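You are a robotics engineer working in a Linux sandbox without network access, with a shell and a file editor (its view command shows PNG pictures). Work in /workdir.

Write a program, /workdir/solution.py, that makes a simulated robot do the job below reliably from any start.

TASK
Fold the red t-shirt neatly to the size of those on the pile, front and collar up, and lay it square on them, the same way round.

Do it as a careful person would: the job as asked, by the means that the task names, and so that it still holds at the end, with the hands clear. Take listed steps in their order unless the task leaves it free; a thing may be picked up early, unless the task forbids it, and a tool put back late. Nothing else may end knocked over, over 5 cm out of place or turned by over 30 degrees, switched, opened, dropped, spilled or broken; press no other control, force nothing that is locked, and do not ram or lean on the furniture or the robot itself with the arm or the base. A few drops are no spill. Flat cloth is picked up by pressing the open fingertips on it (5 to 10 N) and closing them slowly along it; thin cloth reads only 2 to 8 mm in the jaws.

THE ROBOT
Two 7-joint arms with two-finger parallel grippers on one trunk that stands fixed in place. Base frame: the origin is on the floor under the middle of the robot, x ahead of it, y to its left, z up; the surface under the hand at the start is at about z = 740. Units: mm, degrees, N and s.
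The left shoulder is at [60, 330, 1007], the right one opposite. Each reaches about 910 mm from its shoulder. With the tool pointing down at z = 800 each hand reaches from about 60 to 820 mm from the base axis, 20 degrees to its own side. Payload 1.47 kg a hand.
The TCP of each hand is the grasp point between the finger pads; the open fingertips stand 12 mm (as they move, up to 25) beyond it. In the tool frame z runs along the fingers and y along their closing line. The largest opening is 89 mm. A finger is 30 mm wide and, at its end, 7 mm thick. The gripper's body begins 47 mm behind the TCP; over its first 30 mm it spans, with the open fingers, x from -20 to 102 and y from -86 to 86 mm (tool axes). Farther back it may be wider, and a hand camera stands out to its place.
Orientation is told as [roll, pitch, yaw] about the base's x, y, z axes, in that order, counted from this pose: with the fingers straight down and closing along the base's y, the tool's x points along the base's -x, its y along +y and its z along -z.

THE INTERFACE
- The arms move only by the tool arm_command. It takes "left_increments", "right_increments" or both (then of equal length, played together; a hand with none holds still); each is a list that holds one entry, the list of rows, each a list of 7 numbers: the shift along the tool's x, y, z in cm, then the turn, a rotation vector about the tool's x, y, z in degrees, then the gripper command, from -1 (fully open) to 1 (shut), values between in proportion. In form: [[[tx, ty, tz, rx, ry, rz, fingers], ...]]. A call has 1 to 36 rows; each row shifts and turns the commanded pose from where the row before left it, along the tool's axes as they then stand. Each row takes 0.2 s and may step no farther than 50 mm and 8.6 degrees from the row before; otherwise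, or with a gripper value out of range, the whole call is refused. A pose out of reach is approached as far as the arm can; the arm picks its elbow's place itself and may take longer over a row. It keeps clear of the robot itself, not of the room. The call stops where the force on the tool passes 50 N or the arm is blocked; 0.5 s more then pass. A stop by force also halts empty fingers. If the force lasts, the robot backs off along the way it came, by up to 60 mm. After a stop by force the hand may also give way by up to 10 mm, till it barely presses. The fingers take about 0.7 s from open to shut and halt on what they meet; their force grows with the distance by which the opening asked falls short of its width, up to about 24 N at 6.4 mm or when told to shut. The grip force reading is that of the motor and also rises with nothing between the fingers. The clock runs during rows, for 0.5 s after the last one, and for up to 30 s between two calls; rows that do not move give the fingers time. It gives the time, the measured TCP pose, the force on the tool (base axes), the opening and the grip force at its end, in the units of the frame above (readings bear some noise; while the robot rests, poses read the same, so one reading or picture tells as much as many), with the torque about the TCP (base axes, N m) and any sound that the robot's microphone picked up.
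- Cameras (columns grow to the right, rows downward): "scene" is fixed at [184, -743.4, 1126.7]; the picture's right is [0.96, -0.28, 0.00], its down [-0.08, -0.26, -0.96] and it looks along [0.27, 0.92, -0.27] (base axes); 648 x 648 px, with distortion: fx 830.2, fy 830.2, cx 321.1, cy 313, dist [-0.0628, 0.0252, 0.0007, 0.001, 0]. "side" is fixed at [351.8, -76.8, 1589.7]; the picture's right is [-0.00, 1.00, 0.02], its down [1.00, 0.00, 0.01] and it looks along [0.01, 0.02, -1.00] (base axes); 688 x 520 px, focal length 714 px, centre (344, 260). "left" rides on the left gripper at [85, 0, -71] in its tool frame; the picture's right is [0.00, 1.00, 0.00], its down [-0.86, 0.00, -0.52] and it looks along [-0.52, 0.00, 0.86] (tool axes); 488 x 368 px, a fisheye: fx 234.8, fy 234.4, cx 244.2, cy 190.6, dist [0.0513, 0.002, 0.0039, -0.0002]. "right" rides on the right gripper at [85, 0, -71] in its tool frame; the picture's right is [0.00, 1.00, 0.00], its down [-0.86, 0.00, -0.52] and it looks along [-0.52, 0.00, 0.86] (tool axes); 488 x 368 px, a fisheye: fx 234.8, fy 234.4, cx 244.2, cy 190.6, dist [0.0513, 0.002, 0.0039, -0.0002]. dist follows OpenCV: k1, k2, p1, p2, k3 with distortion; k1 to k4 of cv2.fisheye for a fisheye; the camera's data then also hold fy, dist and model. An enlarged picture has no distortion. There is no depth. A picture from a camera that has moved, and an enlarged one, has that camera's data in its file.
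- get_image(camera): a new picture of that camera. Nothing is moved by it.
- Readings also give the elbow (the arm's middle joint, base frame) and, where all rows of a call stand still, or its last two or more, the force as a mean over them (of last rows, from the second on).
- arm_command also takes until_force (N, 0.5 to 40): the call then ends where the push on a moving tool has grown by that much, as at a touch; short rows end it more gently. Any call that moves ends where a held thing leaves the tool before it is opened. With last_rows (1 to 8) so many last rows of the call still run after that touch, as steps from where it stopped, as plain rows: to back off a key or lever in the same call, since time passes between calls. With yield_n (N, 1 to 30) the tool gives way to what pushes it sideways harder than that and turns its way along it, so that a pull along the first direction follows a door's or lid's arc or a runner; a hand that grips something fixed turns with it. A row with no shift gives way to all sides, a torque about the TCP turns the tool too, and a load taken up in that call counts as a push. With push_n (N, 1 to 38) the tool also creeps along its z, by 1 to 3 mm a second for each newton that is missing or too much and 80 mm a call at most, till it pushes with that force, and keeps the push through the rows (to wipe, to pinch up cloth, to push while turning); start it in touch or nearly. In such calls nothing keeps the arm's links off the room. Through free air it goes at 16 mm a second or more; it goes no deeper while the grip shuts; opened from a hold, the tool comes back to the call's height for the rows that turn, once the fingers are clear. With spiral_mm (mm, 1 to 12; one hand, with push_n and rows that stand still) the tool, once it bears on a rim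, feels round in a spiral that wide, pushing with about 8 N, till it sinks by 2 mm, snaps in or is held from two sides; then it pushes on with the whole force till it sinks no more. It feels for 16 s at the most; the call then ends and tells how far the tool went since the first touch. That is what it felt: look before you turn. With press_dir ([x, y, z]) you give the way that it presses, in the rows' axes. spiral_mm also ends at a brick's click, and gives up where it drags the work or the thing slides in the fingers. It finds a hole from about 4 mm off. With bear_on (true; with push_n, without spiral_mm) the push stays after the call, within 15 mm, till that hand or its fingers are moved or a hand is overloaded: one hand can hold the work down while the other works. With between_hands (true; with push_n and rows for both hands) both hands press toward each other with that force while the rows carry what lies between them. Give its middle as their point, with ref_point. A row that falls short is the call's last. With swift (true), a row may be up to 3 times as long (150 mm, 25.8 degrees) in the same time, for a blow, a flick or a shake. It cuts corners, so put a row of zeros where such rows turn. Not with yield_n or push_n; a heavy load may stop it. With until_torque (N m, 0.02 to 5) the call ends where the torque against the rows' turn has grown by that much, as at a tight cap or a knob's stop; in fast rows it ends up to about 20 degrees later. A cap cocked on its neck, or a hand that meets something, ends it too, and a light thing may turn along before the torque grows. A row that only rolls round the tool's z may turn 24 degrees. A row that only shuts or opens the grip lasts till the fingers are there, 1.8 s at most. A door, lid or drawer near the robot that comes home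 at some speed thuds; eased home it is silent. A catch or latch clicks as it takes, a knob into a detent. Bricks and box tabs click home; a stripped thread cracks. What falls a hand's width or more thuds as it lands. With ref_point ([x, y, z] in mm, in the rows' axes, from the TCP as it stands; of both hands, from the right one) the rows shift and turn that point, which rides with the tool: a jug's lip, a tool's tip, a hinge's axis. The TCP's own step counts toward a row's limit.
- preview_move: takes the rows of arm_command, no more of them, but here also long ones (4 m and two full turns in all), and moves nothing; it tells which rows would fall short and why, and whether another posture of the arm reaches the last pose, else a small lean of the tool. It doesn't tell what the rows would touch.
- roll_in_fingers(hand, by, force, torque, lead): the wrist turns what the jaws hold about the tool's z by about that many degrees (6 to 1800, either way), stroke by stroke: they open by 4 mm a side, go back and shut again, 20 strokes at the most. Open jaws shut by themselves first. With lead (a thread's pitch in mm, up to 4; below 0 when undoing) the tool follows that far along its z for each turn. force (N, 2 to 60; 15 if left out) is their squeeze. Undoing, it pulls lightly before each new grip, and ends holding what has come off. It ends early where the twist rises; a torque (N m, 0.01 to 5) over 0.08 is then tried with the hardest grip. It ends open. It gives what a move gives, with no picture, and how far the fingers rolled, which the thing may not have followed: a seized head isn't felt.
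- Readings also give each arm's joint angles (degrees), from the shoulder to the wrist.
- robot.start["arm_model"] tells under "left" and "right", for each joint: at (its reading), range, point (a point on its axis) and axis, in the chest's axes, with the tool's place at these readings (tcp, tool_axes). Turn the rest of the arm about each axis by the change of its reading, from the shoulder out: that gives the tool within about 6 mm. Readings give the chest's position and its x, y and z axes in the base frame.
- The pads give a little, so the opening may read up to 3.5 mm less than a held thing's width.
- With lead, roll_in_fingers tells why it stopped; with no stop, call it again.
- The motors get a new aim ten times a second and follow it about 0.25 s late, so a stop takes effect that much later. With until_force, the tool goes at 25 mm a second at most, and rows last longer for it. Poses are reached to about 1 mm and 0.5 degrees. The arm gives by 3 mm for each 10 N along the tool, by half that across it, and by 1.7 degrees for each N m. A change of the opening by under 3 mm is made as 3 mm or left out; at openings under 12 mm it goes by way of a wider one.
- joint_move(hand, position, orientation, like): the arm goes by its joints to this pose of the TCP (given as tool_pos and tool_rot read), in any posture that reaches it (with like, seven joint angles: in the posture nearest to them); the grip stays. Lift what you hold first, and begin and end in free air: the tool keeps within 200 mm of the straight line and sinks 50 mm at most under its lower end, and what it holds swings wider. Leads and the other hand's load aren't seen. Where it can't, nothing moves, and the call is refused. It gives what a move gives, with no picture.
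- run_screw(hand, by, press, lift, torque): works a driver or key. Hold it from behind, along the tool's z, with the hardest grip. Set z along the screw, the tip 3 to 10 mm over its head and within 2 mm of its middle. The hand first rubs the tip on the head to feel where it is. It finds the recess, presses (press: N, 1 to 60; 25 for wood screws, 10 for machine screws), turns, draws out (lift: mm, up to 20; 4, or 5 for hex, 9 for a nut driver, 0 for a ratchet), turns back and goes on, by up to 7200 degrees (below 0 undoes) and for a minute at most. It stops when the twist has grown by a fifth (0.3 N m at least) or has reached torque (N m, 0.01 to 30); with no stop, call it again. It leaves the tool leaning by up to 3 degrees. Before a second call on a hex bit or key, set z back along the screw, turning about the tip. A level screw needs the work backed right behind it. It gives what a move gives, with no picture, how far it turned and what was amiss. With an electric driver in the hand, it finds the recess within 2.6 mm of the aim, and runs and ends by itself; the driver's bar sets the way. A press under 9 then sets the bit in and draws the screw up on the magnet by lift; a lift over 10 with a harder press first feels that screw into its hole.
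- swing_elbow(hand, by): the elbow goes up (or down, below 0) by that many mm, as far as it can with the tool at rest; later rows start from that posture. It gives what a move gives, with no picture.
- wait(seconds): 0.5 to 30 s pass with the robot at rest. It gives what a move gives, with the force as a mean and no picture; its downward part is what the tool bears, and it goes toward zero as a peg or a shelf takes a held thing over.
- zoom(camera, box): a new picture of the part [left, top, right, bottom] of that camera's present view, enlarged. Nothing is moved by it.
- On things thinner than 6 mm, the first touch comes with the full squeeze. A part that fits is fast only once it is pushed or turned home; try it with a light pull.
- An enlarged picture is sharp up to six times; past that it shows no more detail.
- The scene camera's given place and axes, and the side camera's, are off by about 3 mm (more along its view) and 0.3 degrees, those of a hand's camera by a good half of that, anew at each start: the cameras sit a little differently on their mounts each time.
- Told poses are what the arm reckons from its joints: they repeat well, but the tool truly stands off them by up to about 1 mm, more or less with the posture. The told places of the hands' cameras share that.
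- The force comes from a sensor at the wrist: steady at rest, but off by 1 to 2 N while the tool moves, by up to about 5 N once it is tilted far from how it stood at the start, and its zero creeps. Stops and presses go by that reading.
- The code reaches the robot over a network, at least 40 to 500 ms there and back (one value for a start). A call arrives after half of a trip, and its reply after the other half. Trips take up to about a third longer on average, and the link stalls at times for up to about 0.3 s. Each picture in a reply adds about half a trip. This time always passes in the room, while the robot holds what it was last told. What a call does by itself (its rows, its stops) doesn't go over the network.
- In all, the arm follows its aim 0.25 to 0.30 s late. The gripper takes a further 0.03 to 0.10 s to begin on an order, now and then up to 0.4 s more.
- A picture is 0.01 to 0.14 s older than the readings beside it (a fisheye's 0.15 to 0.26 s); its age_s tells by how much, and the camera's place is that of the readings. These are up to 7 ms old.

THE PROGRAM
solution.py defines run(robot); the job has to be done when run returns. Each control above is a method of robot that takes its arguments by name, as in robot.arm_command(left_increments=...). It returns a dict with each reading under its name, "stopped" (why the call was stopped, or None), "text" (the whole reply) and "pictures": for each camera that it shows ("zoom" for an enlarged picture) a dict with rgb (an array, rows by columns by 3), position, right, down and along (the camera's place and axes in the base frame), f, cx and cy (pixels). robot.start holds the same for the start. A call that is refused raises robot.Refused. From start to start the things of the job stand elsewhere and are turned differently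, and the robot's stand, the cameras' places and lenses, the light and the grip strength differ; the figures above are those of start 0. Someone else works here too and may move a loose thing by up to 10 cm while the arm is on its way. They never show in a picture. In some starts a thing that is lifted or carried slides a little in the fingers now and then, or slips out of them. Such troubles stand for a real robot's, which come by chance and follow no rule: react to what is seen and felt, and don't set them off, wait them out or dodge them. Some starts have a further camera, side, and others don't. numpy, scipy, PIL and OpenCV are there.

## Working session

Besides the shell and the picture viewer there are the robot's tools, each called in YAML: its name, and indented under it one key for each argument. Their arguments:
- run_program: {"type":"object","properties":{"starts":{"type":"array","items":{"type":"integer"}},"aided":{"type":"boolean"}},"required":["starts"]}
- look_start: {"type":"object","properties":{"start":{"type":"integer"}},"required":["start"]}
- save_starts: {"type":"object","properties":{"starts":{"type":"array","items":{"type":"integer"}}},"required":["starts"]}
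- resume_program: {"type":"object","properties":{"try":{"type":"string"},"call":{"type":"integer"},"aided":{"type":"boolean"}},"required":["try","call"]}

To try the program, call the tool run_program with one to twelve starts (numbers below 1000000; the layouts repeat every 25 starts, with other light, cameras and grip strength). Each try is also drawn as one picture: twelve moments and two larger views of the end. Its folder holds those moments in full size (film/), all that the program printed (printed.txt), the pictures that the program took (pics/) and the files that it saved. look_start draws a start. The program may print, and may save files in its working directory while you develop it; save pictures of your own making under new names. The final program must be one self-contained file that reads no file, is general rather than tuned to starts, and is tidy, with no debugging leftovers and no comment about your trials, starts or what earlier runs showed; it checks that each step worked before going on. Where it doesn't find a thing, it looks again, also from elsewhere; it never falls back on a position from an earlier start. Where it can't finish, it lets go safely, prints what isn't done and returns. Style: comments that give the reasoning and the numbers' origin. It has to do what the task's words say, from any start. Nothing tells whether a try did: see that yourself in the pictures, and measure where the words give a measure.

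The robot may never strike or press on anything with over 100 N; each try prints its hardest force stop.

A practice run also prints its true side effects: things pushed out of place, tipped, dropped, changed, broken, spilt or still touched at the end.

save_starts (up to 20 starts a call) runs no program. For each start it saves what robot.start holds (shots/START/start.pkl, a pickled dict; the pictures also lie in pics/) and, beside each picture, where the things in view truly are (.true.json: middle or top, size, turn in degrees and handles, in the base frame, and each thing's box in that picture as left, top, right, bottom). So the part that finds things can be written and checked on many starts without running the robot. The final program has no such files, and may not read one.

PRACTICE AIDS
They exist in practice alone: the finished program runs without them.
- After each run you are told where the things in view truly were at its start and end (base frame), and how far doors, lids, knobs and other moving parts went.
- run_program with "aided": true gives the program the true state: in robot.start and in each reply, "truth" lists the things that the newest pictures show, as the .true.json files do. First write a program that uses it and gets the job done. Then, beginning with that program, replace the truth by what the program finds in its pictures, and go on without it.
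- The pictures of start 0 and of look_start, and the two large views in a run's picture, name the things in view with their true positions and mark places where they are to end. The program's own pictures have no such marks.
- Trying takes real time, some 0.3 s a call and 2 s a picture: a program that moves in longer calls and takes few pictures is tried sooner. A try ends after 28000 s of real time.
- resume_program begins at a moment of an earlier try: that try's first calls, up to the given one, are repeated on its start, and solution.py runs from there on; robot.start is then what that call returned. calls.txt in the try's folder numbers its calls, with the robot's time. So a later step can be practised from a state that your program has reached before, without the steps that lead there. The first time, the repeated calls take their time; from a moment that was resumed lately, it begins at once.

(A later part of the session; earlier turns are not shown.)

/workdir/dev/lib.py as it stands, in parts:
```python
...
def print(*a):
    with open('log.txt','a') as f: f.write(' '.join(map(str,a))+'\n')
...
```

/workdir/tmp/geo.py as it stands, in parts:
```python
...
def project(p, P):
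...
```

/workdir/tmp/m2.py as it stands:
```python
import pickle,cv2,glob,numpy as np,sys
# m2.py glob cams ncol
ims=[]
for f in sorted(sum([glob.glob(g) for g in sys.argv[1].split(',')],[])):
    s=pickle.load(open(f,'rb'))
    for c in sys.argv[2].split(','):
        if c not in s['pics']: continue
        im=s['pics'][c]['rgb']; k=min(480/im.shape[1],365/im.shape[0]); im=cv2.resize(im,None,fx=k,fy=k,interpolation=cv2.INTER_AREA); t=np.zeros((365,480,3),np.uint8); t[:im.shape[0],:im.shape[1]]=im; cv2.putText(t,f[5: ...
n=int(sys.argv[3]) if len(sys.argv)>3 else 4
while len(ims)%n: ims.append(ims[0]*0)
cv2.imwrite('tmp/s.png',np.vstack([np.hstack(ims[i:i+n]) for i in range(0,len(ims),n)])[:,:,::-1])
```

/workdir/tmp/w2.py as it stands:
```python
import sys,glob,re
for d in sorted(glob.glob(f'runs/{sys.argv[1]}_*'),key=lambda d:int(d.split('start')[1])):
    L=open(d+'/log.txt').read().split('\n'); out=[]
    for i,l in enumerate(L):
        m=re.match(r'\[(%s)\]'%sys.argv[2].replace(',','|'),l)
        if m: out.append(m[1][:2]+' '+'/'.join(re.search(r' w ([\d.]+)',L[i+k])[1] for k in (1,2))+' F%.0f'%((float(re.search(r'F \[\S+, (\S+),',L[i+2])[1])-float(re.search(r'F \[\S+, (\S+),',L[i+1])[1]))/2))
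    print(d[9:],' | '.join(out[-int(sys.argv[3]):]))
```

run_program:
  starts: [0,10,13,25,35,38,11,15,8,20,1,22]
  aided: true

```text
start 0: the program ran to its end; ended at 212 s after 85 calls; force stops 0; side effects: none; picture: runs/018_start0/film.png
truly, at the start (base frame, mm): red t-shirt middle [487.0, -90.0, 742.0], its own corners (two of the hem, then the upper outer ends) [[227.0, 92.0, 742.0], [227.0, -272.0, 743.0], [614.0, -364.0, 743.0], [614.0, 185.0, 743.0]], the middle of its top edge [711.0, -90.0, 742.0], 100% lying open; folded red t-shirt middle [465.0, -513.0, 771.0], turned -97.0 degrees; folded red t-shirt middle [474.0, -516.0, 750.0], turned -100.0 degrees
truly, at the end (base frame, mm): red t-shirt middle [450.0, -506.0, 795.0], its own corners (two of the hem, then the upper outer ends) [[553.0, -473.0, 790.0], [530.0, -535.0, 785.0], [410.0, -579.0, 790.0], [417.0, -455.0, 790.0]], the middle of its top edge [572.0, -524.0, 783.0], 28% lying open; folded red t-shirt middle [464.0, -517.0, 771.0], turned -98.0 degrees; folded red t-shirt middle [474.0, -518.0, 750.0], turned -100.0 degrees

start 10: the program ran to its end; ended at 199 s after 85 calls; force stops 0; side effects: none; picture: runs/018_start10/film.png
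truly, at the start (base frame, mm): red t-shirt middle [498.0, 42.0, 742.0], its own corners (two of the hem, then the upper outer ends) [[244.0, 233.0, 742.0], [233.0, -132.0, 743.0], [616.0, -236.0, 743.0], [634.0, 312.0, 743.0]], the middle of its top edge [722.0, 35.0, 742.0], 100% lying open; folded red t-shirt middle [546.0, -434.0, 771.0], turned -105.0 degrees; folded red t-shirt middle [556.0, -436.0, 750.0], turned -107.0 degrees
truly, at the end (base frame, mm): red t-shirt middle [539.0, -423.0, 795.0], its own corners (two of the hem, then the upper outer ends) [[640.0, -410.0, 790.0], [605.0, -458.0, 783.0], [496.0, -501.0, 788.0], [532.0, -379.0, 790.0]], the middle of its top edge [653.0, -462.0, 783.0], 29% lying open; folded red t-shirt middle [546.0, -434.0, 771.0], turned -105.0 degrees; folded red t-shirt middle [556.0, -436.0, 750.0], turned -107.0 degrees

start 13: the program ran to its end; ended at 176 s after 85 calls; force stops 0; side effects: none; picture: runs/018_start13/film.png
truly, at the start (base frame, mm): red t-shirt middle [482.0, -8.0, 742.0], its own corners (two of the hem, then the upper outer ends) [[217.0, 167.0, 742.0], [228.0, -198.0, 743.0], [618.0, -278.0, 743.0], [600.0, 271.0, 743.0]], the middle of its top edge [706.0, 0.0, 742.0], 100% lying open; folded red t-shirt middle [521.0, -482.0, 771.0], turned -80.0 degrees; folded red t-shirt middle [533.0, -470.0, 750.0], turned -83.0 degrees
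truly, at the end (base frame, mm): red t-shirt middle [503.0, -484.0, 795.0], its own corners (two of the hem, then the upper outer ends) [[585.0, -443.0, 787.0], [603.0, -504.0, 788.0], [471.0, -552.0, 790.0], [467.0, -439.0, 790.0]], the middle of its top edge [628.0, -463.0, 783.0], 29% lying open; folded red t-shirt middle [521.0, -482.0, 771.0], turned -80.0 degrees; folded red t-shirt middle [533.0, -470.0, 750.0], turned -83.0 degrees

start 25: the program ran to its end; ended at 189 s after 85 calls; force stops 0; side effects: none; picture: runs/018_start25/film.png
truly, at the start (base frame, mm): red t-shirt middle [487.0, -90.0, 742.0], its own corners (two of the hem, then the upper outer ends) [[227.0, 92.0, 742.0], [227.0, -272.0, 743.0], [614.0, -364.0, 743.0], [614.0, 185.0, 743.0]], the middle of its top edge [711.0, -90.0, 742.0], 100% lying open; folded red t-shirt middle [465.0, -513.0, 771.0], turned -97.0 degrees; folded red t-shirt middle [474.0, -516.0, 750.0], turned -100.0 degrees
truly, at the end (base frame, mm): red t-shirt middle [449.0, -509.0, 796.0], its own corners (two of the hem, then the upper outer ends) [[541.0, -473.0, 784.0], [527.0, -541.0, 784.0], [409.0, -590.0, 790.0], [447.0, -451.0, 790.0]], the middle of its top edge [573.0, -527.0, 783.0], 28% lying open; folded red t-shirt middle [465.0, -513.0, 771.0], turned -97.0 degrees; folded red t-shirt middle [474.0, -516.0, 750.0], turned -100.0 degrees

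start 35: the program ran to its end; ended at 224 s after 85 calls; force stops 0; side effects: none; picture: runs/018_start35/film.png
truly, at the start (base frame, mm): red t-shirt middle [498.0, 42.0, 742.0], its own corners (two of the hem, then the upper outer ends) [[244.0, 233.0, 742.0], [233.0, -132.0, 743.0], [616.0, -236.0, 743.0], [634.0, 312.0, 743.0]], the middle of its top edge [722.0, 35.0, 742.0], 100% lying open; folded red t-shirt middle [546.0, -434.0, 771.0], turned -105.0 degrees; folded red t-shirt middle [556.0, -436.0, 750.0], turned -107.0 degrees
truly, at the end (base frame, mm): red t-shirt middle [535.0, -423.0, 796.0], its own corners (two of the hem, then the upper outer ends) [[636.0, -418.0, 788.0], [610.0, -475.0, 784.0], [457.0, -461.0, 791.0], [545.0, -369.0, 790.0]], the middle of its top edge [651.0, -461.0, 783.0], 28% lying open; folded red t-shirt middle [546.0, -434.0, 771.0], turned -105.0 degrees; folded red t-shirt middle [556.0, -436.0, 750.0], turned -107.0 degrees

start 38: the program ran to its end; ended at 181 s after 85 calls; force stops 0; side effects: none; picture: runs/018_start38/film.png
truly, at the start (base frame, mm): red t-shirt middle [482.0, -8.0, 742.0], its own corners (two of the hem, then the upper outer ends) [[217.0, 167.0, 742.0], [228.0, -198.0, 743.0], [618.0, -278.0, 743.0], [600.0, 271.0, 743.0]], the middle of its top edge [706.0, 0.0, 742.0], 100% lying open; folded red t-shirt middle [521.0, -482.0, 771.0], turned -80.0 degrees; folded red t-shirt middle [533.0, -470.0, 750.0], turned -83.0 degrees
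truly, at the end (base frame, mm): red t-shirt middle [501.0, -490.0, 797.0], its own corners (two of the hem, then the upper outer ends) [[549.0, -368.0, 780.0], [606.0, -515.0, 785.0], [488.0, -561.0, 790.0], [427.0, -426.0, 800.0]], the middle of its top edge [584.0, -481.0, 808.0], 27% lying open; folded red t-shirt middle [521.0, -482.0, 771.0], turned -80.0 degrees; folded red t-shirt middle [533.0, -470.0, 750.0], turned -83.0 degrees

start 11: the program ran to its end; ended at 115 s after 46 calls; force stops 0; side effects: none; picture: runs/018_start11/film.png
truly, at the start (base frame, mm): red t-shirt middle [484.0, -63.0, 742.0], its own corners (two of the hem, then the upper outer ends) [[222.0, 117.0, 742.0], [226.0, -248.0, 743.0], [614.0, -336.0, 743.0], [608.0, 213.0, 743.0]], the middle of its top edge [708.0, -60.0, 742.0], 100% lying open; folded red t-shirt middle [432.0, -511.0, 771.0], turned -76.0 degrees; folded red t-shirt middle [442.0, -498.0, 750.0], turned -79.0 degrees
truly, at the end (base frame, mm): red t-shirt middle [414.0, -511.0, 797.0], its own corners (two of the hem, then the upper outer ends) [[508.0, -420.0, 785.0], [527.0, -545.0, 792.0], [380.0, -573.0, 794.0], [389.0, -477.0, 793.0]], the middle of its top edge [536.0, -477.0, 784.0], 28% lying open; folded red t-shirt middle [432.0, -511.0, 771.0], turned -76.0 degrees; folded red t-shirt middle [442.0, -498.0, 750.0], turned -79.0 degrees

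start 15: the program ran to its end; ended at 111 s after 46 calls; force stops 0; side effects: none; picture: runs/018_start15/film.png
truly, at the start (base frame, mm): red t-shirt middle [504.0, 41.0, 742.0], its own corners (two of the hem, then the upper outer ends) [[240.0, 217.0, 742.0], [249.0, -147.0, 743.0], [638.0, -230.0, 743.0], [624.0, 319.0, 743.0]], the middle of its top edge [728.0, 47.0, 742.0], 100% lying open; folded red t-shirt middle [433.0, -437.0, 771.0], turned -66.0 degrees; folded red t-shirt middle [441.0, -428.0, 750.0], turned -69.0 degrees
truly, at the end (base frame, mm): red t-shirt middle [410.0, -439.0, 796.0], its own corners (two of the hem, then the upper outer ends) [[483.0, -355.0, 799.0], [519.0, -443.0, 788.0], [416.0, -509.0, 790.0], [351.0, -411.0, 789.0]], the middle of its top edge [530.0, -390.0, 783.0], 29% lying open; folded red t-shirt middle [433.0, -437.0, 771.0], turned -66.0 degrees; folded red t-shirt middle [441.0, -428.0, 750.0], turned -69.0 degrees

start 8: the program ran to its end; ended at 113 s after 46 calls; force stops 0; side effects: none; picture: runs/018_start8/film.png
truly, at the start (base frame, mm): red t-shirt middle [529.0, 61.0, 742.0], its own corners (two of the hem, then the upper outer ends) [[251.0, 214.0, 742.0], [291.0, -149.0, 743.0], [685.0, -198.0, 743.0], [625.0, 348.0, 742.0]], the middle of its top edge [752.0, 86.0, 742.0], 100% lying open; folded red t-shirt middle [372.0, -420.0, 771.0], turned -81.0 degrees; folded red t-shirt middle [384.0, -409.0, 750.0], turned -84.0 degrees
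truly, at the end (base frame, mm): red t-shirt middle [345.0, -423.0, 794.0], its own corners (two of the hem, then the upper outer ends) [[432.0, -355.0, 794.0], [444.0, -464.0, 792.0], [313.0, -488.0, 790.0], [317.0, -374.0, 790.0]], the middle of its top edge [477.0, -402.0, 783.0], 31% lying open; folded red t-shirt middle [372.0, -420.0, 771.0], turned -81.0 degrees; folded red t-shirt middle [384.0, -409.0, 750.0], turned -84.0 degrees

start 20: the program ran to its end; ended at 126 s after 46 calls; force stops 0; side effects: none; picture: runs/018_start20/film.png
truly, at the start (base frame, mm): red t-shirt middle [497.0, 132.0, 742.0], its own corners (two of the hem, then the upper outer ends) [[239.0, 317.0, 742.0], [236.0, -48.0, 743.0], [621.0, -144.0, 743.0], [626.0, 405.0, 743.0]], the middle of its top edge [721.0, 130.0, 742.0], 100% lying open; folded red t-shirt middle [375.0, -321.0, 771.0], turned -106.0 degrees; folded red t-shirt middle [385.0, -321.0, 750.0], turned -109.0 degrees
truly, at the end (base frame, mm): red t-shirt middle [354.0, -306.0, 795.0], its own corners (two of the hem, then the upper outer ends) [[462.0, -271.0, 789.0], [432.0, -367.0, 786.0], [315.0, -347.0, 798.0], [374.0, -245.0, 790.0]], the middle of its top edge [486.0, -343.0, 783.0], 31% lying open; folded red t-shirt middle [375.0, -321.0, 771.0], turned -106.0 degrees; folded red t-shirt middle [385.0, -321.0, 750.0], turned -109.0 degrees

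start 1: the program ran to its end; ended at 128 s after 46 calls; force stops 0; side effects: none; picture: runs/018_start1/film.png
truly, at the start (base frame, mm): red t-shirt middle [492.0, 83.0, 742.0], its own corners (two of the hem, then the upper outer ends) [[214.0, 236.0, 742.0], [254.0, -127.0, 743.0], [648.0, -176.0, 743.0], [588.0, 370.0, 743.0]], the middle of its top edge [715.0, 108.0, 742.0], 100% lying open; folded red t-shirt middle [344.0, -378.0, 771.0], turned -90.0 degrees; folded red t-shirt middle [353.0, -375.0, 750.0], turned -93.0 degrees
truly, at the end (base frame, mm): red t-shirt middle [319.0, -374.0, 795.0], its own corners (two of the hem, then the upper outer ends) [[417.0, -316.0, 791.0], [408.0, -413.0, 797.0], [297.0, -439.0, 790.0], [322.0, -306.0, 790.0]], the middle of its top edge [448.0, -381.0, 783.0], 29% lying open; folded red t-shirt middle [344.0, -378.0, 771.0], turned -90.0 degrees; folded red t-shirt middle [353.0, -375.0, 750.0], turned -93.0 degrees

start 22: the program ran to its end; ended at 112 s after 46 calls; force stops 0; side effects: none; picture: runs/018_start22/film.png
truly, at the start (base frame, mm): red t-shirt middle [470.0, -11.0, 742.0], its own corners (two of the hem, then the upper outer ends) [[212.0, 174.0, 742.0], [209.0, -191.0, 743.0], [595.0, -286.0, 743.0], [599.0, 262.0, 743.0]], the middle of its top edge [694.0, -13.0, 742.0], 100% lying open; folded red t-shirt middle [361.0, -476.0, 771.0], turned -94.0 degrees; folded red t-shirt middle [371.0, -477.0, 750.0], turned -97.0 degrees
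truly, at the end (base frame, mm): red t-shirt middle [339.0, -473.0, 795.0], its own corners (two of the hem, then the upper outer ends) [[437.0, -421.0, 790.0], [429.0, -521.0, 791.0], [304.0, -527.0, 790.0], [313.0, -436.0, 790.0]], the middle of its top edge [462.0, -481.0, 783.0], 29% lying open; folded red t-shirt middle [361.0, -476.0, 771.0], turned -94.0 degrees; folded red t-shirt middle [371.0, -477.0, 750.0], turned -97.0 degrees
```

```bash
cd /workdir; python tmp/fin.py 018 1.0; for d in runs/018_*; do echo $d; grep -h "^HEM\|^HANG\|SHORT" $d/log.txt | sed 's/np.int64//g; s/, /,/g' | cut -c1-230; grep -h PREVIEW $d/log.txt | sed 's/\[\[.*\]\]//' | grep -v "every row" | cut -c1-230; done
```

```text
018_start0 corners [(-126, -90), (95, -107), (91, 113), (-116, 111)] neck [107, 2] top 44.0
018_start1 corners [(-140, -86), (84, -111), (98, 103), (-126, 104)] neck [104, -3] top 44.0
018_start8 corners [(-132, 109), (-135, -92), (83, -106), (104, 90)] neck [106, 1] top 38.0
018_start10 corners [(-114, -88), (95, -110), (105, 108), (-110, 114)] neck [110, 0] top 41.0
018_start11 corners [(-111, 109), (-107, -96), (88, -95), (77, 114)] neck [109, 7] top 48.0
018_start13 corners [(-122, 103), (-119, -106), (95, -109), (95, 102)] neck [108, 0] top 45.0
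018_start15 corners [(-123, 116), (-129, -93), (89, -102), (99, 102)] neck [107, 3] top 43.0
018_start20 corners [(-95, -110), (89, -100), (101, 105), (-126, 113)] neck [112, 9] top 44.0
018_start22 corners [(-127, -107), (89, -106), (94, 104), (-128, 102)] neck [101, 2] top 44.0
018_start25 corners [(-121, -91), (94, -112), (101, 105), (-117, 107)] neck [108, 0] top 42.0
018_start35 corners [(-121, -89), (88, -89), (105, 105), (-115, 114)] neck [108, 1] top 48.0
018_start38 corners [(-119, 113), (-120, -101), (95, -102), (63, 129)] neck [62, -9] top 47.0
runs/018_start0
HANG -105 [[-111,42,16],[-111,-27,22]]
HEM 15 120 (20,50,50) 3.5 [[71,52,2],[60,-31,2]] [[71,52,4],[60,-30,6]]
HEM 15 60 (70,60,0) 2.3 [[16,36,2],[17,-16,2]] [[34,29,6],[26,-17,3]]
HEM 15 120 (20,50,50) 2.1 [[70,45,2],[80,-21,6]] [[83,43,15],[76,-26,7]]
HEM 15 60 (0,50,50) 3.0 [[40,36,2],[56,-15,3]] [[52,42,7],[56,-18,6]]
HEM 15 120 (20,50,50) 2.9 [[81,41,4],[83,-11,8]] [[86,46,13],[82,-11,9]]
HEM 15 120 (45,50,40) 2.2 [[68,35,2],[63,-4,3]] [[79,38,14],[63,-7,10]]
HEM 15 100 (45,50,40) 2.4 [[54,31,2],[53,1,2]] [[73,40,4],[56,-2,9]]
runs/018_start1
HEM static 110 [[73,57,8],[63,-36,18]]
PREVIEW (245, 205, 200) 110  left hand would fall short: row 5, 6, 7 (row 5: the arm would meet the other arm; short by 22.0 mm and 3.0 degrees; another posture of the arm reaches the last pose)
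PREVIEW (220, 195, 180) 110  left hand would fall short: row 5, 6, 7 (row 5: the arm would meet the other arm; short by 23.0 mm and 4.0 degrees; another posture of the arm reaches the last pose)
runs/018_start10
HANG -90 [[-87,46,28],[-89,-34,21]]
HEM 30 120 (45,50,40) 2.3 [[68,55,2],[42,-30,2]] [[68,56,5],[43,-31,2]]
HEM 30 120 (70,60,0) 1.9 [[63,41,2],[33,-18,2]] [[59,60,7],[42,-20,2]]
HEM 30 120 (30,100,0) 2.8 [[100,43,2],[72,-24,2]] [[85,58,6],[74,-25,3]]
HEM 30 120 (45,50,40) 2.1 [[85,40,2],[61,-18,2]] [[82,50,5],[63,-19,3]]
HEM 30 90 (45,50,40) 2.1 [[77,34,2],[58,-12,2]] [[76,41,6],[61,-13,4]]
HEM 30 60 (70,60,0) 1.9 [[55,32,2],[41,-10,2]] [[62,37,5],[41,-10,2]]
HEM 30 100 (45,50,40) 2.2 [[83,34,2],[59,-6,2]] [[79,43,6],[60,-7,2]]
runs/018_start11
HEM static 110 [[89,68,12],[82,-59,12]]
runs/018_start13
HANG -80 [[-93,37,26],[-84,-45,30]]
HEM 40 120 (20,50,50) 2.6 [[83,41,2],[109,-53,5]] [[91,60,8],[90,-54,7]]
HEM 40 60 (45,50,40) 1.8 [[54,38,2],[57,-43,2]] [[62,44,10],[58,-42,6]]
HEM 40 60 (70,60,0) 2.0 [[47,19,2],[58,-41,2]] [[49,26,14],[58,-39,5]]
HEM 40 90 (70,60,0) 1.8 [[55,18,2],[52,-40,2]] [[55,22,13],[53,-39,4]]
HEM 40 120 (20,50,50) 2.6 [[91,11,2],[109,-34,6]] [[90,31,14],[92,-38,8]]
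HEM 40 60 (45,50,40) 1.9 [[56,20,2],[62,-34,2]] [[60,24,8],[63,-35,7]]
HEM 40 100 (45,50,40) 2.0 [[69,20,2],[72,-35,2]] [[66,26,7],[73,-36,8]]
runs/018_start15
HEM static 110 [[77,41,17],[70,-37,11]]
runs/018_start20
HEM static 110 [[71,66,7],[66,-33,7]]
runs/018_start22
HEM static 110 [[65,60,13],[70,-38,11]]
runs/018_start25
HANG -45 [[-42,38,20],[-39,-42,27]]
HEM 15 60 (20,50,50) 2.4 [[42,43,2],[52,-50,2]] [[43,43,2],[50,-48,6]]
HEM 15 120 (20,50,50) 1.8 [[77,38,2],[83,-56,8]] [[75,40,6],[78,-56,11]]
HEM 15 120 (45,50,40) 1.9 [[46,44,2],[72,-37,2]] [[47,44,2],[74,-41,5]]
HEM 15 120 (0,50,50) 2.6 [[73,37,6],[84,-44,9]] [[71,50,8],[82,-45,8]]
HEM 15 120 (0,50,50) 2.6 [[77,32,7],[86,-39,9]] [[76,50,6],[80,-38,12]]
HEM 15 60 (0,50,50) 1.8 [[50,27,3],[60,-33,9]] [[49,41,6],[59,-34,9]]
HEM 15 100 (45,50,40) 2.0 [[59,35,2],[64,-20,3]] [[60,40,5],[63,-20,5]]
runs/018_start35
HANG -90 [[-84,34,26],[-94,-39,21]]
HEM 30 120 (70,60,0) 3.0 [[48,39,2],[27,-32,2]] [[52,43,8],[30,-31,2]]
HEM 30 60 (0,50,50) 2.5 [[65,34,2],[69,-27,2]] [[66,44,5],[70,-30,8]]
HEM 30 60 (20,50,50) 3.0 [[69,34,2],[58,-28,3]] [[71,40,6],[61,-30,5]]
HEM 30 120 (70,60,0) 2.1 [[66,37,2],[47,-20,2]] [[69,39,7],[51,-20,3]]
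HEM 30 60 (70,60,0) 2.2 [[49,30,2],[44,-19,2]] [[51,32,3],[45,-19,2]]
HEM 30 90 (0,50,50) 2.3 [[80,34,3],[83,-16,3]] [[76,39,9],[84,-19,7]]
HEM 30 100 (45,50,40) 2.9 [[74,32,2],[55,-20,2]] [[77,35,7],[57,-21,4]]
runs/018_start38
HANG -80 [[-94,40,27],[-73,-35,31]]
HEM 40 120 (20,50,50) 2.0 [[82,45,2],[101,-47,8]] [[74,42,8],[80,-51,12]]
HEM 40 90 (20,50,50) 2.6 [[78,34,2],[97,-53,6]] [[79,48,7],[85,-55,9]]
HEM 40 90 (0,50,50) 2.8 [[74,37,3],[96,-40,7]] [[75,50,5],[84,-43,6]]
HEM 40 120 (70,60,0) 1.9 [[85,86,2],[64,-37,2]] [[76,116,7],[67,-40,7]]
HEM 40 60 (20,50,50) 2.0 [[70,109,-16],[82,-39,7]] [[73,109,-18],[75,-43,8]]
HEM 40 120 (30,100,0) 2.7 [[61,106,3],[111,-31,3]] [[42,106,-6],[91,-49,9]]
HEM 40 100 (45,50,40) 1.9 [[52,104,2],[78,-35,3]] [[47,104,0],[79,-43,7]]
runs/018_start8
HEM static 110 [[69,52,17],[67,-55,7]]
PREVIEW (245, 205, 200) 110  left hand would fall short: row 5 (row 5: the arm would meet the other arm; short by 16.0 mm and 2.0 degrees; another posture of the arm reaches the last pose)
PREVIEW (220, 195, 180) 110  left hand would fall short: row 5 (row 5: the arm would meet the other arm; short by 16.0 mm and 3.0 degrees; another posture of the arm reaches the last pose)
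```

View /workdir/tmp/o.png

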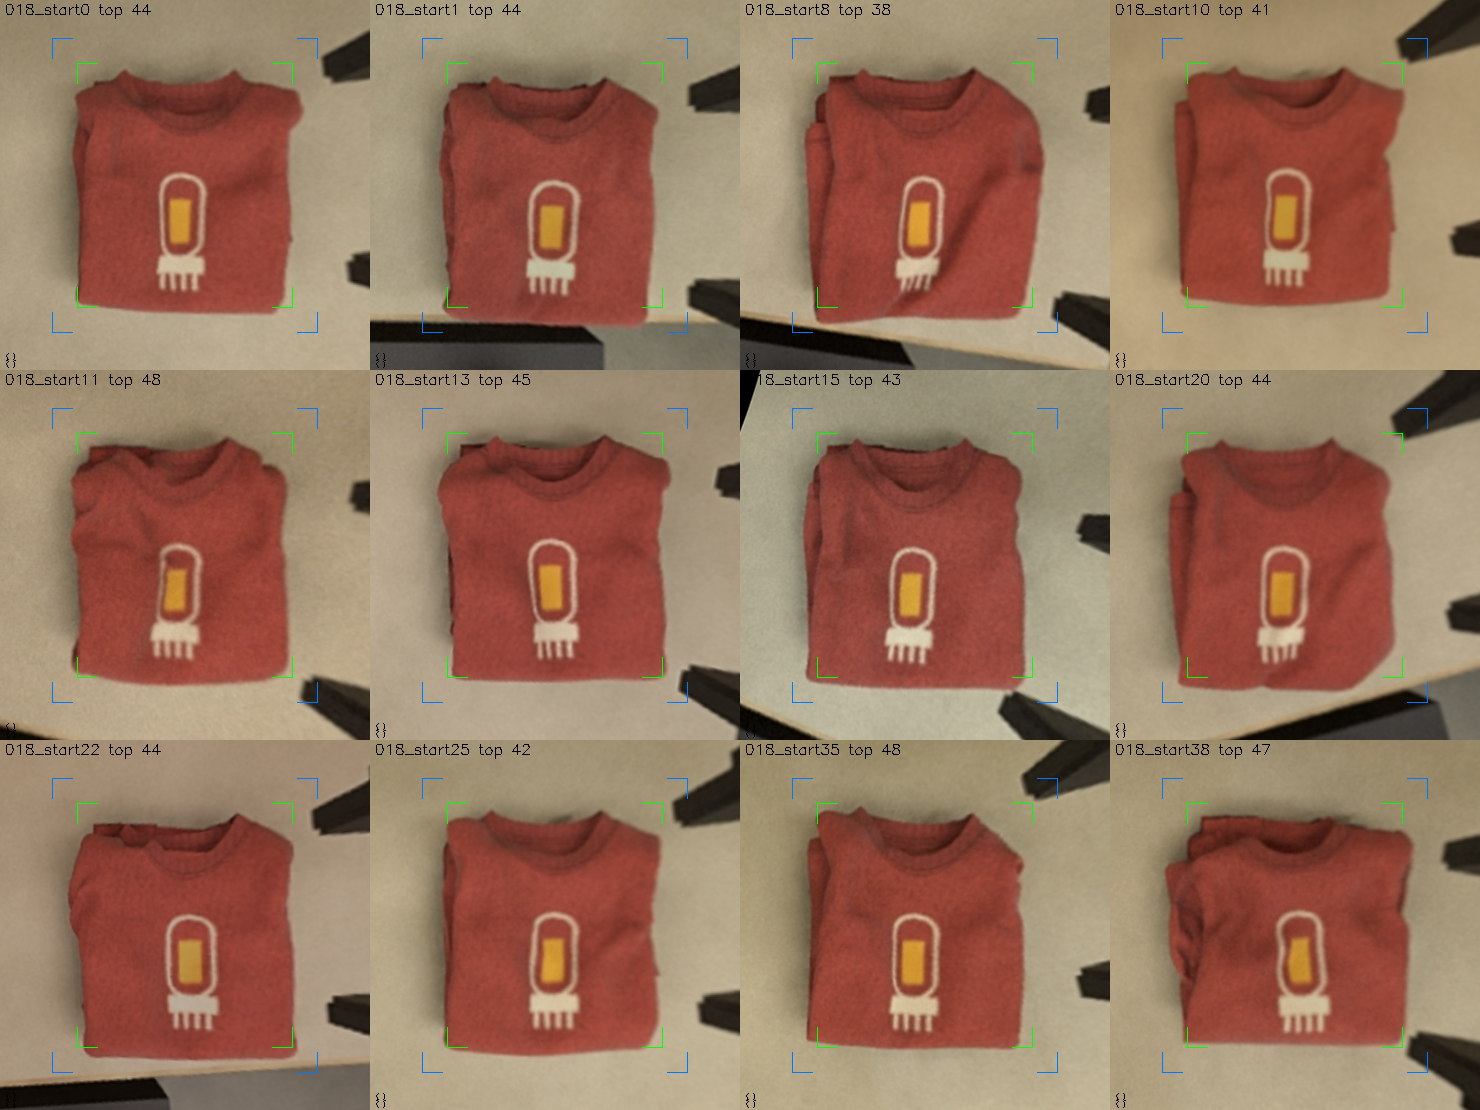

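```bash
cd /workdir; python - <<'E'
import glob,pickle,numpy as np,cv2,sys
sys.path.insert(0,'tmp')
ims=[]
for d in sorted(glob.glob('runs/018_*'),key=lambda d:int(d.split('start')[1])):
    s=pickle.load(open(glob.glob(d+'/snap_*_e.pkl')[0],'rb')); im=s['pics']['left']['rgb'][70:240,130:390]; im=cv2.resize(im,None,fx=1.8,fy=1.8,interpolation=cv2.INTER_CUBIC); cv2.putText(im,d[9:],(4,16),0,.6,(0,255,255),2); ims.append(im)
cv2.imwrite('tmp/s.png',np.vstack([np.hstack(ims[i:i+4]) for i in (0,4,8)])[:,:,::-1])
E
python tmp/w2.py 018 pinch,lift,lay 3; grep -h "PREVIEW (270" runs/018_start{1,8,22,11,20}/log.txt | cut -c1-300
```

```text
start0 pi 7.6/6.8 F5 | li 6.8/6.4 F-2 | la 4.4/4.8 F3
start1 pi 7.6/6.8 F6 | li 6.5/6.1 F-1 | la 6.5/6.5 F5
start8 pi 7.2/6.4 F6 | li 6.4/4.9 F-2 | la 6.1/4.3 F3
start10 pi 7.3/6.8 F5 | li 6.8/5.2 F-0 | la 5.2/3.9 F3
start11 pi 4.3/7.0 F5 | li 3.9/4.7 F0 | la 3.9/4.3 F4
start13 pi 6.8/6.0 F4 | li 6.0/4.8 F0 | la 3.6/4.0 F3
start15 pi 6.5/6.8 F5 | li 6.1/4.4 F1 | la 5.1/4.0 F5
start20 pi 8.1/5.9 F4 | li 6.8/4.1 F1 | la 6.8/4.1 F5
start22 pi 6.3/6.3 F5 | li 4.8/6.0 F0 | la 4.8/5.1 F5
start25 pi 6.7/6.4 F6 | li 6.4/5.2 F-1 | la 4.9/4.3 F4
start35 pi 7.6/7.6 F7 | li 6.5/4.4 F0 | la 5.1/3.6 F4
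start38 pi 8.0/5.2 F4 | li 6.7/4.8 F0 | la 2.3/4.0 F3
PREVIEW (270, 215, 215) 110 [[32, 0, 0, 0], [50, 50, 50, 0], [50, 50, 50, 0], [42, 50, 50, 0], [22, 50, 50, 0], [6, 44, 36, 0], [10, 44, 30, 0], [18, 42, 26, 0], [26, 40, 22, 0], [24, 30, 20, 0], [28, 30, 20, 0], [28, 30, 20, 0], [28, 30, 20, 0], [20, 30, 30, 0]] every row is in reach
PREVIEW (270, 215, 215) 110 [[32, 0, 0, 0], [50, 50, 50, 0], [50, 50, 50, 0], [40, 52, 50, 0], [18, 64, 50, 0], [-6, 60, 36, 0], [-8, 52, 30, 0], [6, 52, 26, 0], [12, 44, 20, 0], [18, 36, 20, 0], [18, 30, 20, 0], [18, 30, 20, 0], [18, 30, 20, 0], [18, 36, 30, 0]] every row is in reach
PREVIEW (270, 215, 215) 110 [[32, 0, 0, 0], [56, 54, 50, 0], [52, 52, 50, 0], [42, 50, 50, 0], [18, 56, 50, 0], [0, 54, 36, 0], [0, 50, 30, 0], [6, 42, 26, 0], [14, 38, 20, 0], [22, 34, 20, 0], [22, 28, 20, 0], [22, 28, 20, 0], [22, 28, 20, 0], [20, 30, 30, 0]] every row is in reach
PREVIEW (270, 215, 215) 110 [[50, 6, 0, 0], [54, 64, 50, 0], [54, 58, 50, 0], [42, 54, 50, 0], [8, 54, 50, 0], [-10, 34, 36, 17], [-10, 32, 30, 5], [-2, 32, 26, 0], [8, 30, 20, 0], [18, 30, 20, 0], [22, 30, 20, 0], [22, 30, 20, 0], [22, 30, 20, 0], [14, 36, 30, 0]] every row is in reach
PREVIEW (270, 215, 215) 110 [[32, 0, 0, 0], [50, 50, 50, 0], [50, 50, 50, 0], [42, 50, 50, 0], [22, 50, 50, 0], [10, 36, 38, 0], [10, 30, 34, 0], [8, 26, 32, 0], [14, 20, 40, 0], [20, 20, 38, 0], [22, 20, 36, 0], [22, 20, 36, 0], [22, 20, 36, 0], [20, 30, 30, 0]] every row is in reach
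```

View /workdir/tmp/s.png

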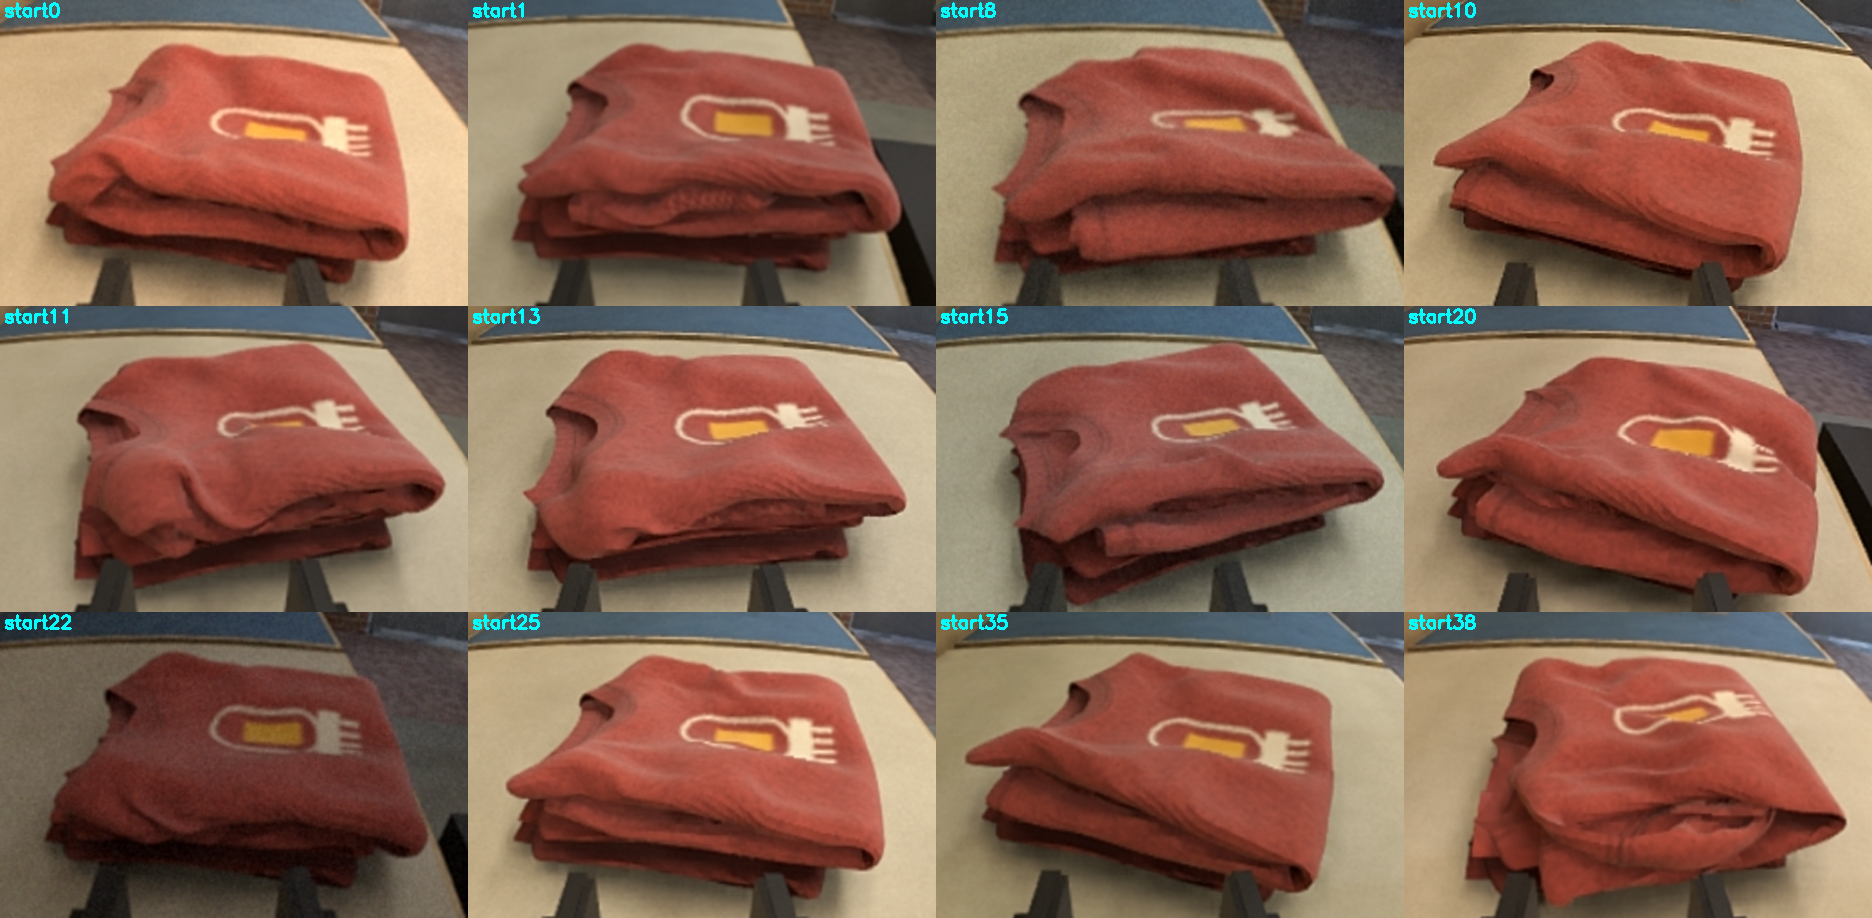

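```bash
cd /workdir; python tmp/m2.py 'runs/018_start0/snap_*_hang.pkl,runs/018_start13/snap_*_hang.pkl,runs/016_start1/snap_*_ccarry.pkl,runs/018_start20/snap_*_hem.pkl,runs/018_start17/snap_01_a.pkl,runs/018_start20/snap_01_a.pkl,runs/017_start17/snap_02_b.pkl' left,right 4
```

```text
(no output)
```

View /workdir/tmp/s.png

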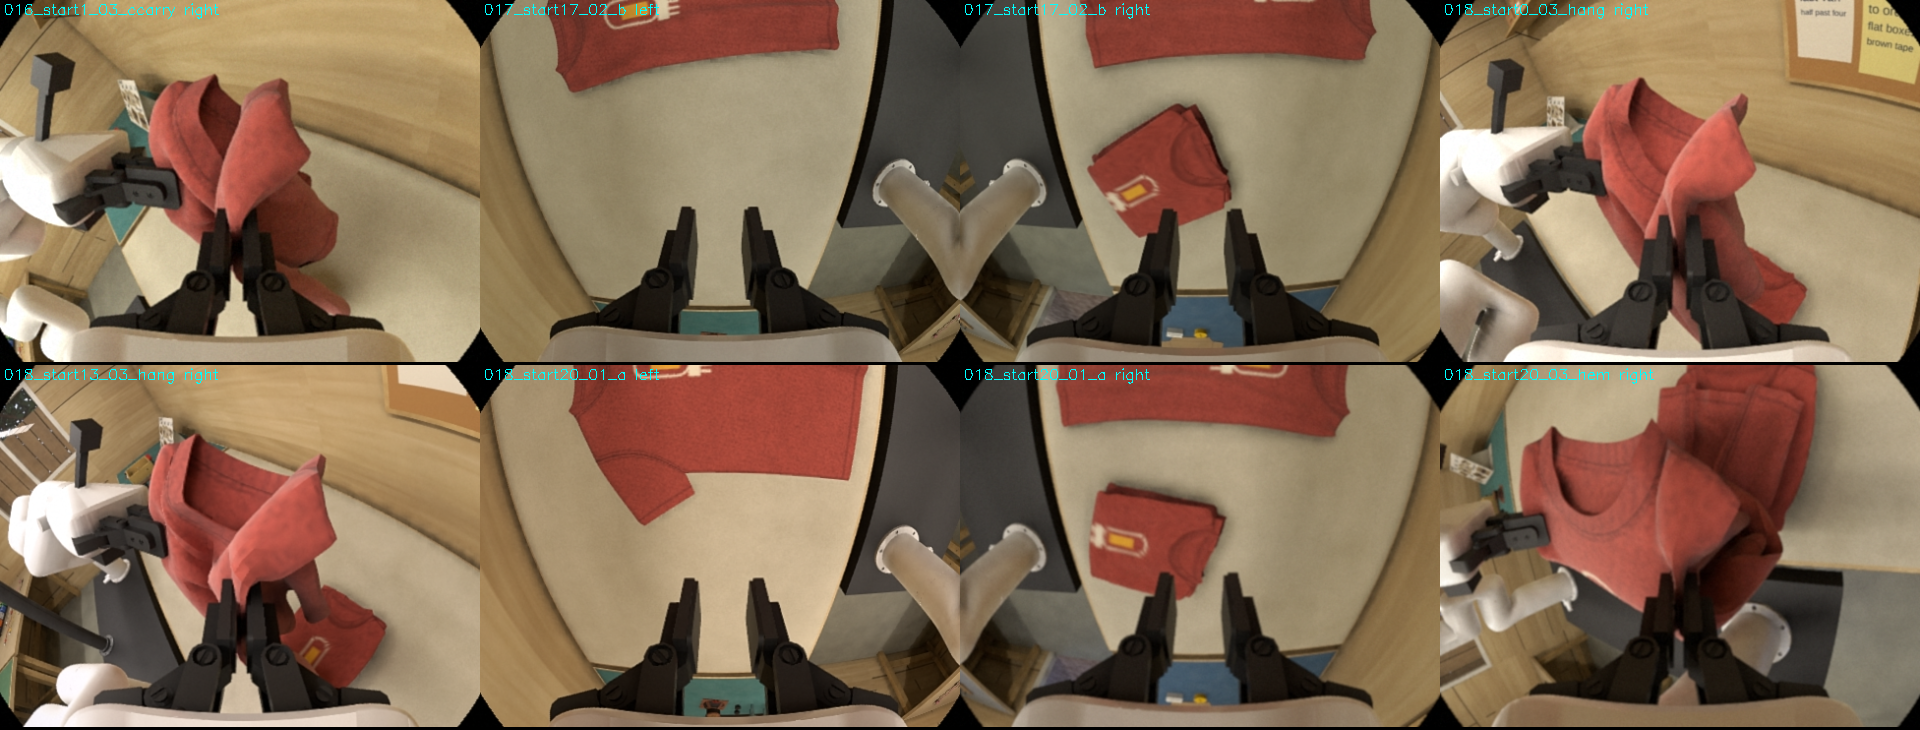

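```bash
cd /workdir; cat > tmp/tpl.py <<'E'
import sys,glob,re; sys.path.insert(0,'tmp')
from geo import *; import pickle
def T(s): return s['truth']['things'] if isinstance(s['truth'],dict) else s['truth']
def unit(a): return np.array([np.cos(np.radians(a)),np.sin(np.radians(a))])
def view(p,o,yaw,ar,cr,z,s=1):
    A,C=np.meshgrid(np.arange(ar[1],ar[0],-1.),np.arange(cr[1],cr[0],-1.),indexing='ij')
    P=np.r_[o,z]+A[...,None]*np.r_[unit(yaw),0]+s*C[...,None]*np.r_[unit(yaw+90),0]
    U,V,ok=project(p,P); im=cv2.remap(p['rgb'],U.astype('f4'),V.astype('f4'),cv2.INTER_LINEAR).astype('f4'); w=(ok&(U>2)&(U<485)&(V>2)&(V<205)).astype('f4')
    return im,w
acc=0;W=0;pa=0;pw=0
for f in sorted(glob.glob('runs/01[678]_*/snap_01_a.pkl')):
    s=pickle.load(open(f,'rb')); t=[t for t in T(s) if t['name']=='red t-shirt'][0]; oc=np.array(t['own_corners'])[:,:2]; neck=np.array(t['neck'][:2])
    st=int(f.split('start')[1].split('/')[0])%25; sg=1 if st in (0,11,13,22) else -1
    corner=oc[1 if sg>0 else 0]; d=neck-corner; yaw=np.degrees(np.arctan2(d[1],d[0]))-sg*np.degrees(np.arctan2(182.5,484)); hem=corner+sg*182.5*unit(yaw+90)
    for c in ('left','right'):
        im,w=view(s['pics'][c],hem,yaw,(-30,530),(-140,310),743,-sg); acc=acc+im*w[...,None]; W=W+w
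    pl=[t for t in T(s) if t['name']!='red t-shirt']
    if pl:
        pl=max(pl,key=lambda t:t['centre'][2])
        if pl['centre'][1]>-380:
            im,w=view(s['pics']['right'],np.array(pl['centre'][:2]),pl['yaw']+90,(-160,160),(-150,150),778); pa=pa+im*w[...,None]; pw=pw+w
A=(acc/np.maximum(W,1e-3)[...,None]); B=(pa/np.maximum(pw,1e-3)[...,None]); out=[]
for I,a1,c1 in ((A,530,310),(B,160,150)):
    r=np.log((I[...,0]+5)/(I[...,1]+5)); m=(r>.42).astype('u1'); cs=max(cv2.findContours(m,cv2.RETR_EXTERNAL,cv2.CHAIN_APPROX_NONE)[0],key=len); ap=cv2.approxPolyDP(cs,1.6,True)[:,0]
    print([(a1-int(y),c1-int(x)) for x,y in ap]); I=I.astype('u1').copy(); cv2.polylines(I,[ap],True,(0,255,255),1); out.append(I)
out[1]=cv2.resize(out[1],None,fx=560/320,fy=560/320)
cv2.imwrite('tmp/o.png',np.hstack(out)[:,:,::-1])
E
python tmp/tpl.py; cat shots/3/pics/*left*.true.json 2>/dev/null | head -c 1800; ls shots/3 shots/3/pics
```

```text
[(387, 273), (380, 279), (374, 279), (283, 223), (281, 216), (294, 186), (288, 182), (3, 180), (0, 176), (1, 21), (-5, -45), (-2, -86), (5, -89), (241, -98), (309, -98), (411, -104), (460, -104), (467, -102), (482, -67), (493, -56), (486, -44), (481, -27), (479, 2), (484, 33), (496, 58), (483, 76), (452, 161), (441, 183)]
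[(107, -88), (118, -59), (121, -36), (124, -32), (121, -22), (122, 2), (110, 2), (111, 26), (116, 48), (117, 83), (116, 95), (111, 105), (100, 108), (88, 118), (20, 113), (-28, 114), (-56, 113), (-66, 110), (-82, 112), (-83, 103), (-88, 97), (-103, 94), (-106, 83), (-109, 39), (-93, 34), (-82, 24), (-84, 10), (-81, -4), (-44, -9), (-22, -7), (-17, -8), (-14, -13), (-17, -15), (-34, -12), (-78, -14), (-87, -9), (-93, -15), (-101, -15), (-112, -8), (-115, -17), (-112, -65), (-10, -35), (95, -89)]
{"time_s": 0.0, "things": [{"name": "red t-shirt", "centre": [522.0, 91.0, 742.0], "corners": [[260.0, 271.0, 742.0], [264.0, -94.0, 743.0], [652.0, -182.0, 743.0], [646.0, 367.0, 743.0]], "top_z": 748.0, "own_corners": [[260.0, 271.0, 742.0], [264.0, -94.0, 743.0], [652.0, -182.0, 743.0], [646.0, 367.0, 743.0]], "lies_open": 1.0, "neck": [746.0, 93.0, 742.0], "box": [-16, -18, 293, 276]}, {"name": "folded red t-shirt", "centre": [432.0, -365.0, 771.0], "size": [215.0, 244.0, 21.0], "yaw": -101.0, "tilt": 0, "foot_top_z": [761.0, 781.0], "box": [-43, 113, -6, 201]}, {"name": "folded red t-shirt", "centre": [441.0, -368.0, 750.0], "size": [215.0, 244.0, 21.0], "yaw": -104.0, "tilt": 0, "foot_top_z": [738.0, 762.0], "box": [-43, 91, 5, 200]}]}shots/3:
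pics
start.pkl

shots/3/pics:
000_left.json
000_left.png
000_left.true.json
000_right.json
000_right.png
000_right.true.json
000_scene.json
000_scene.png
000_scene.true.json
000_side.json
000_side.png
000_side.true.json
```

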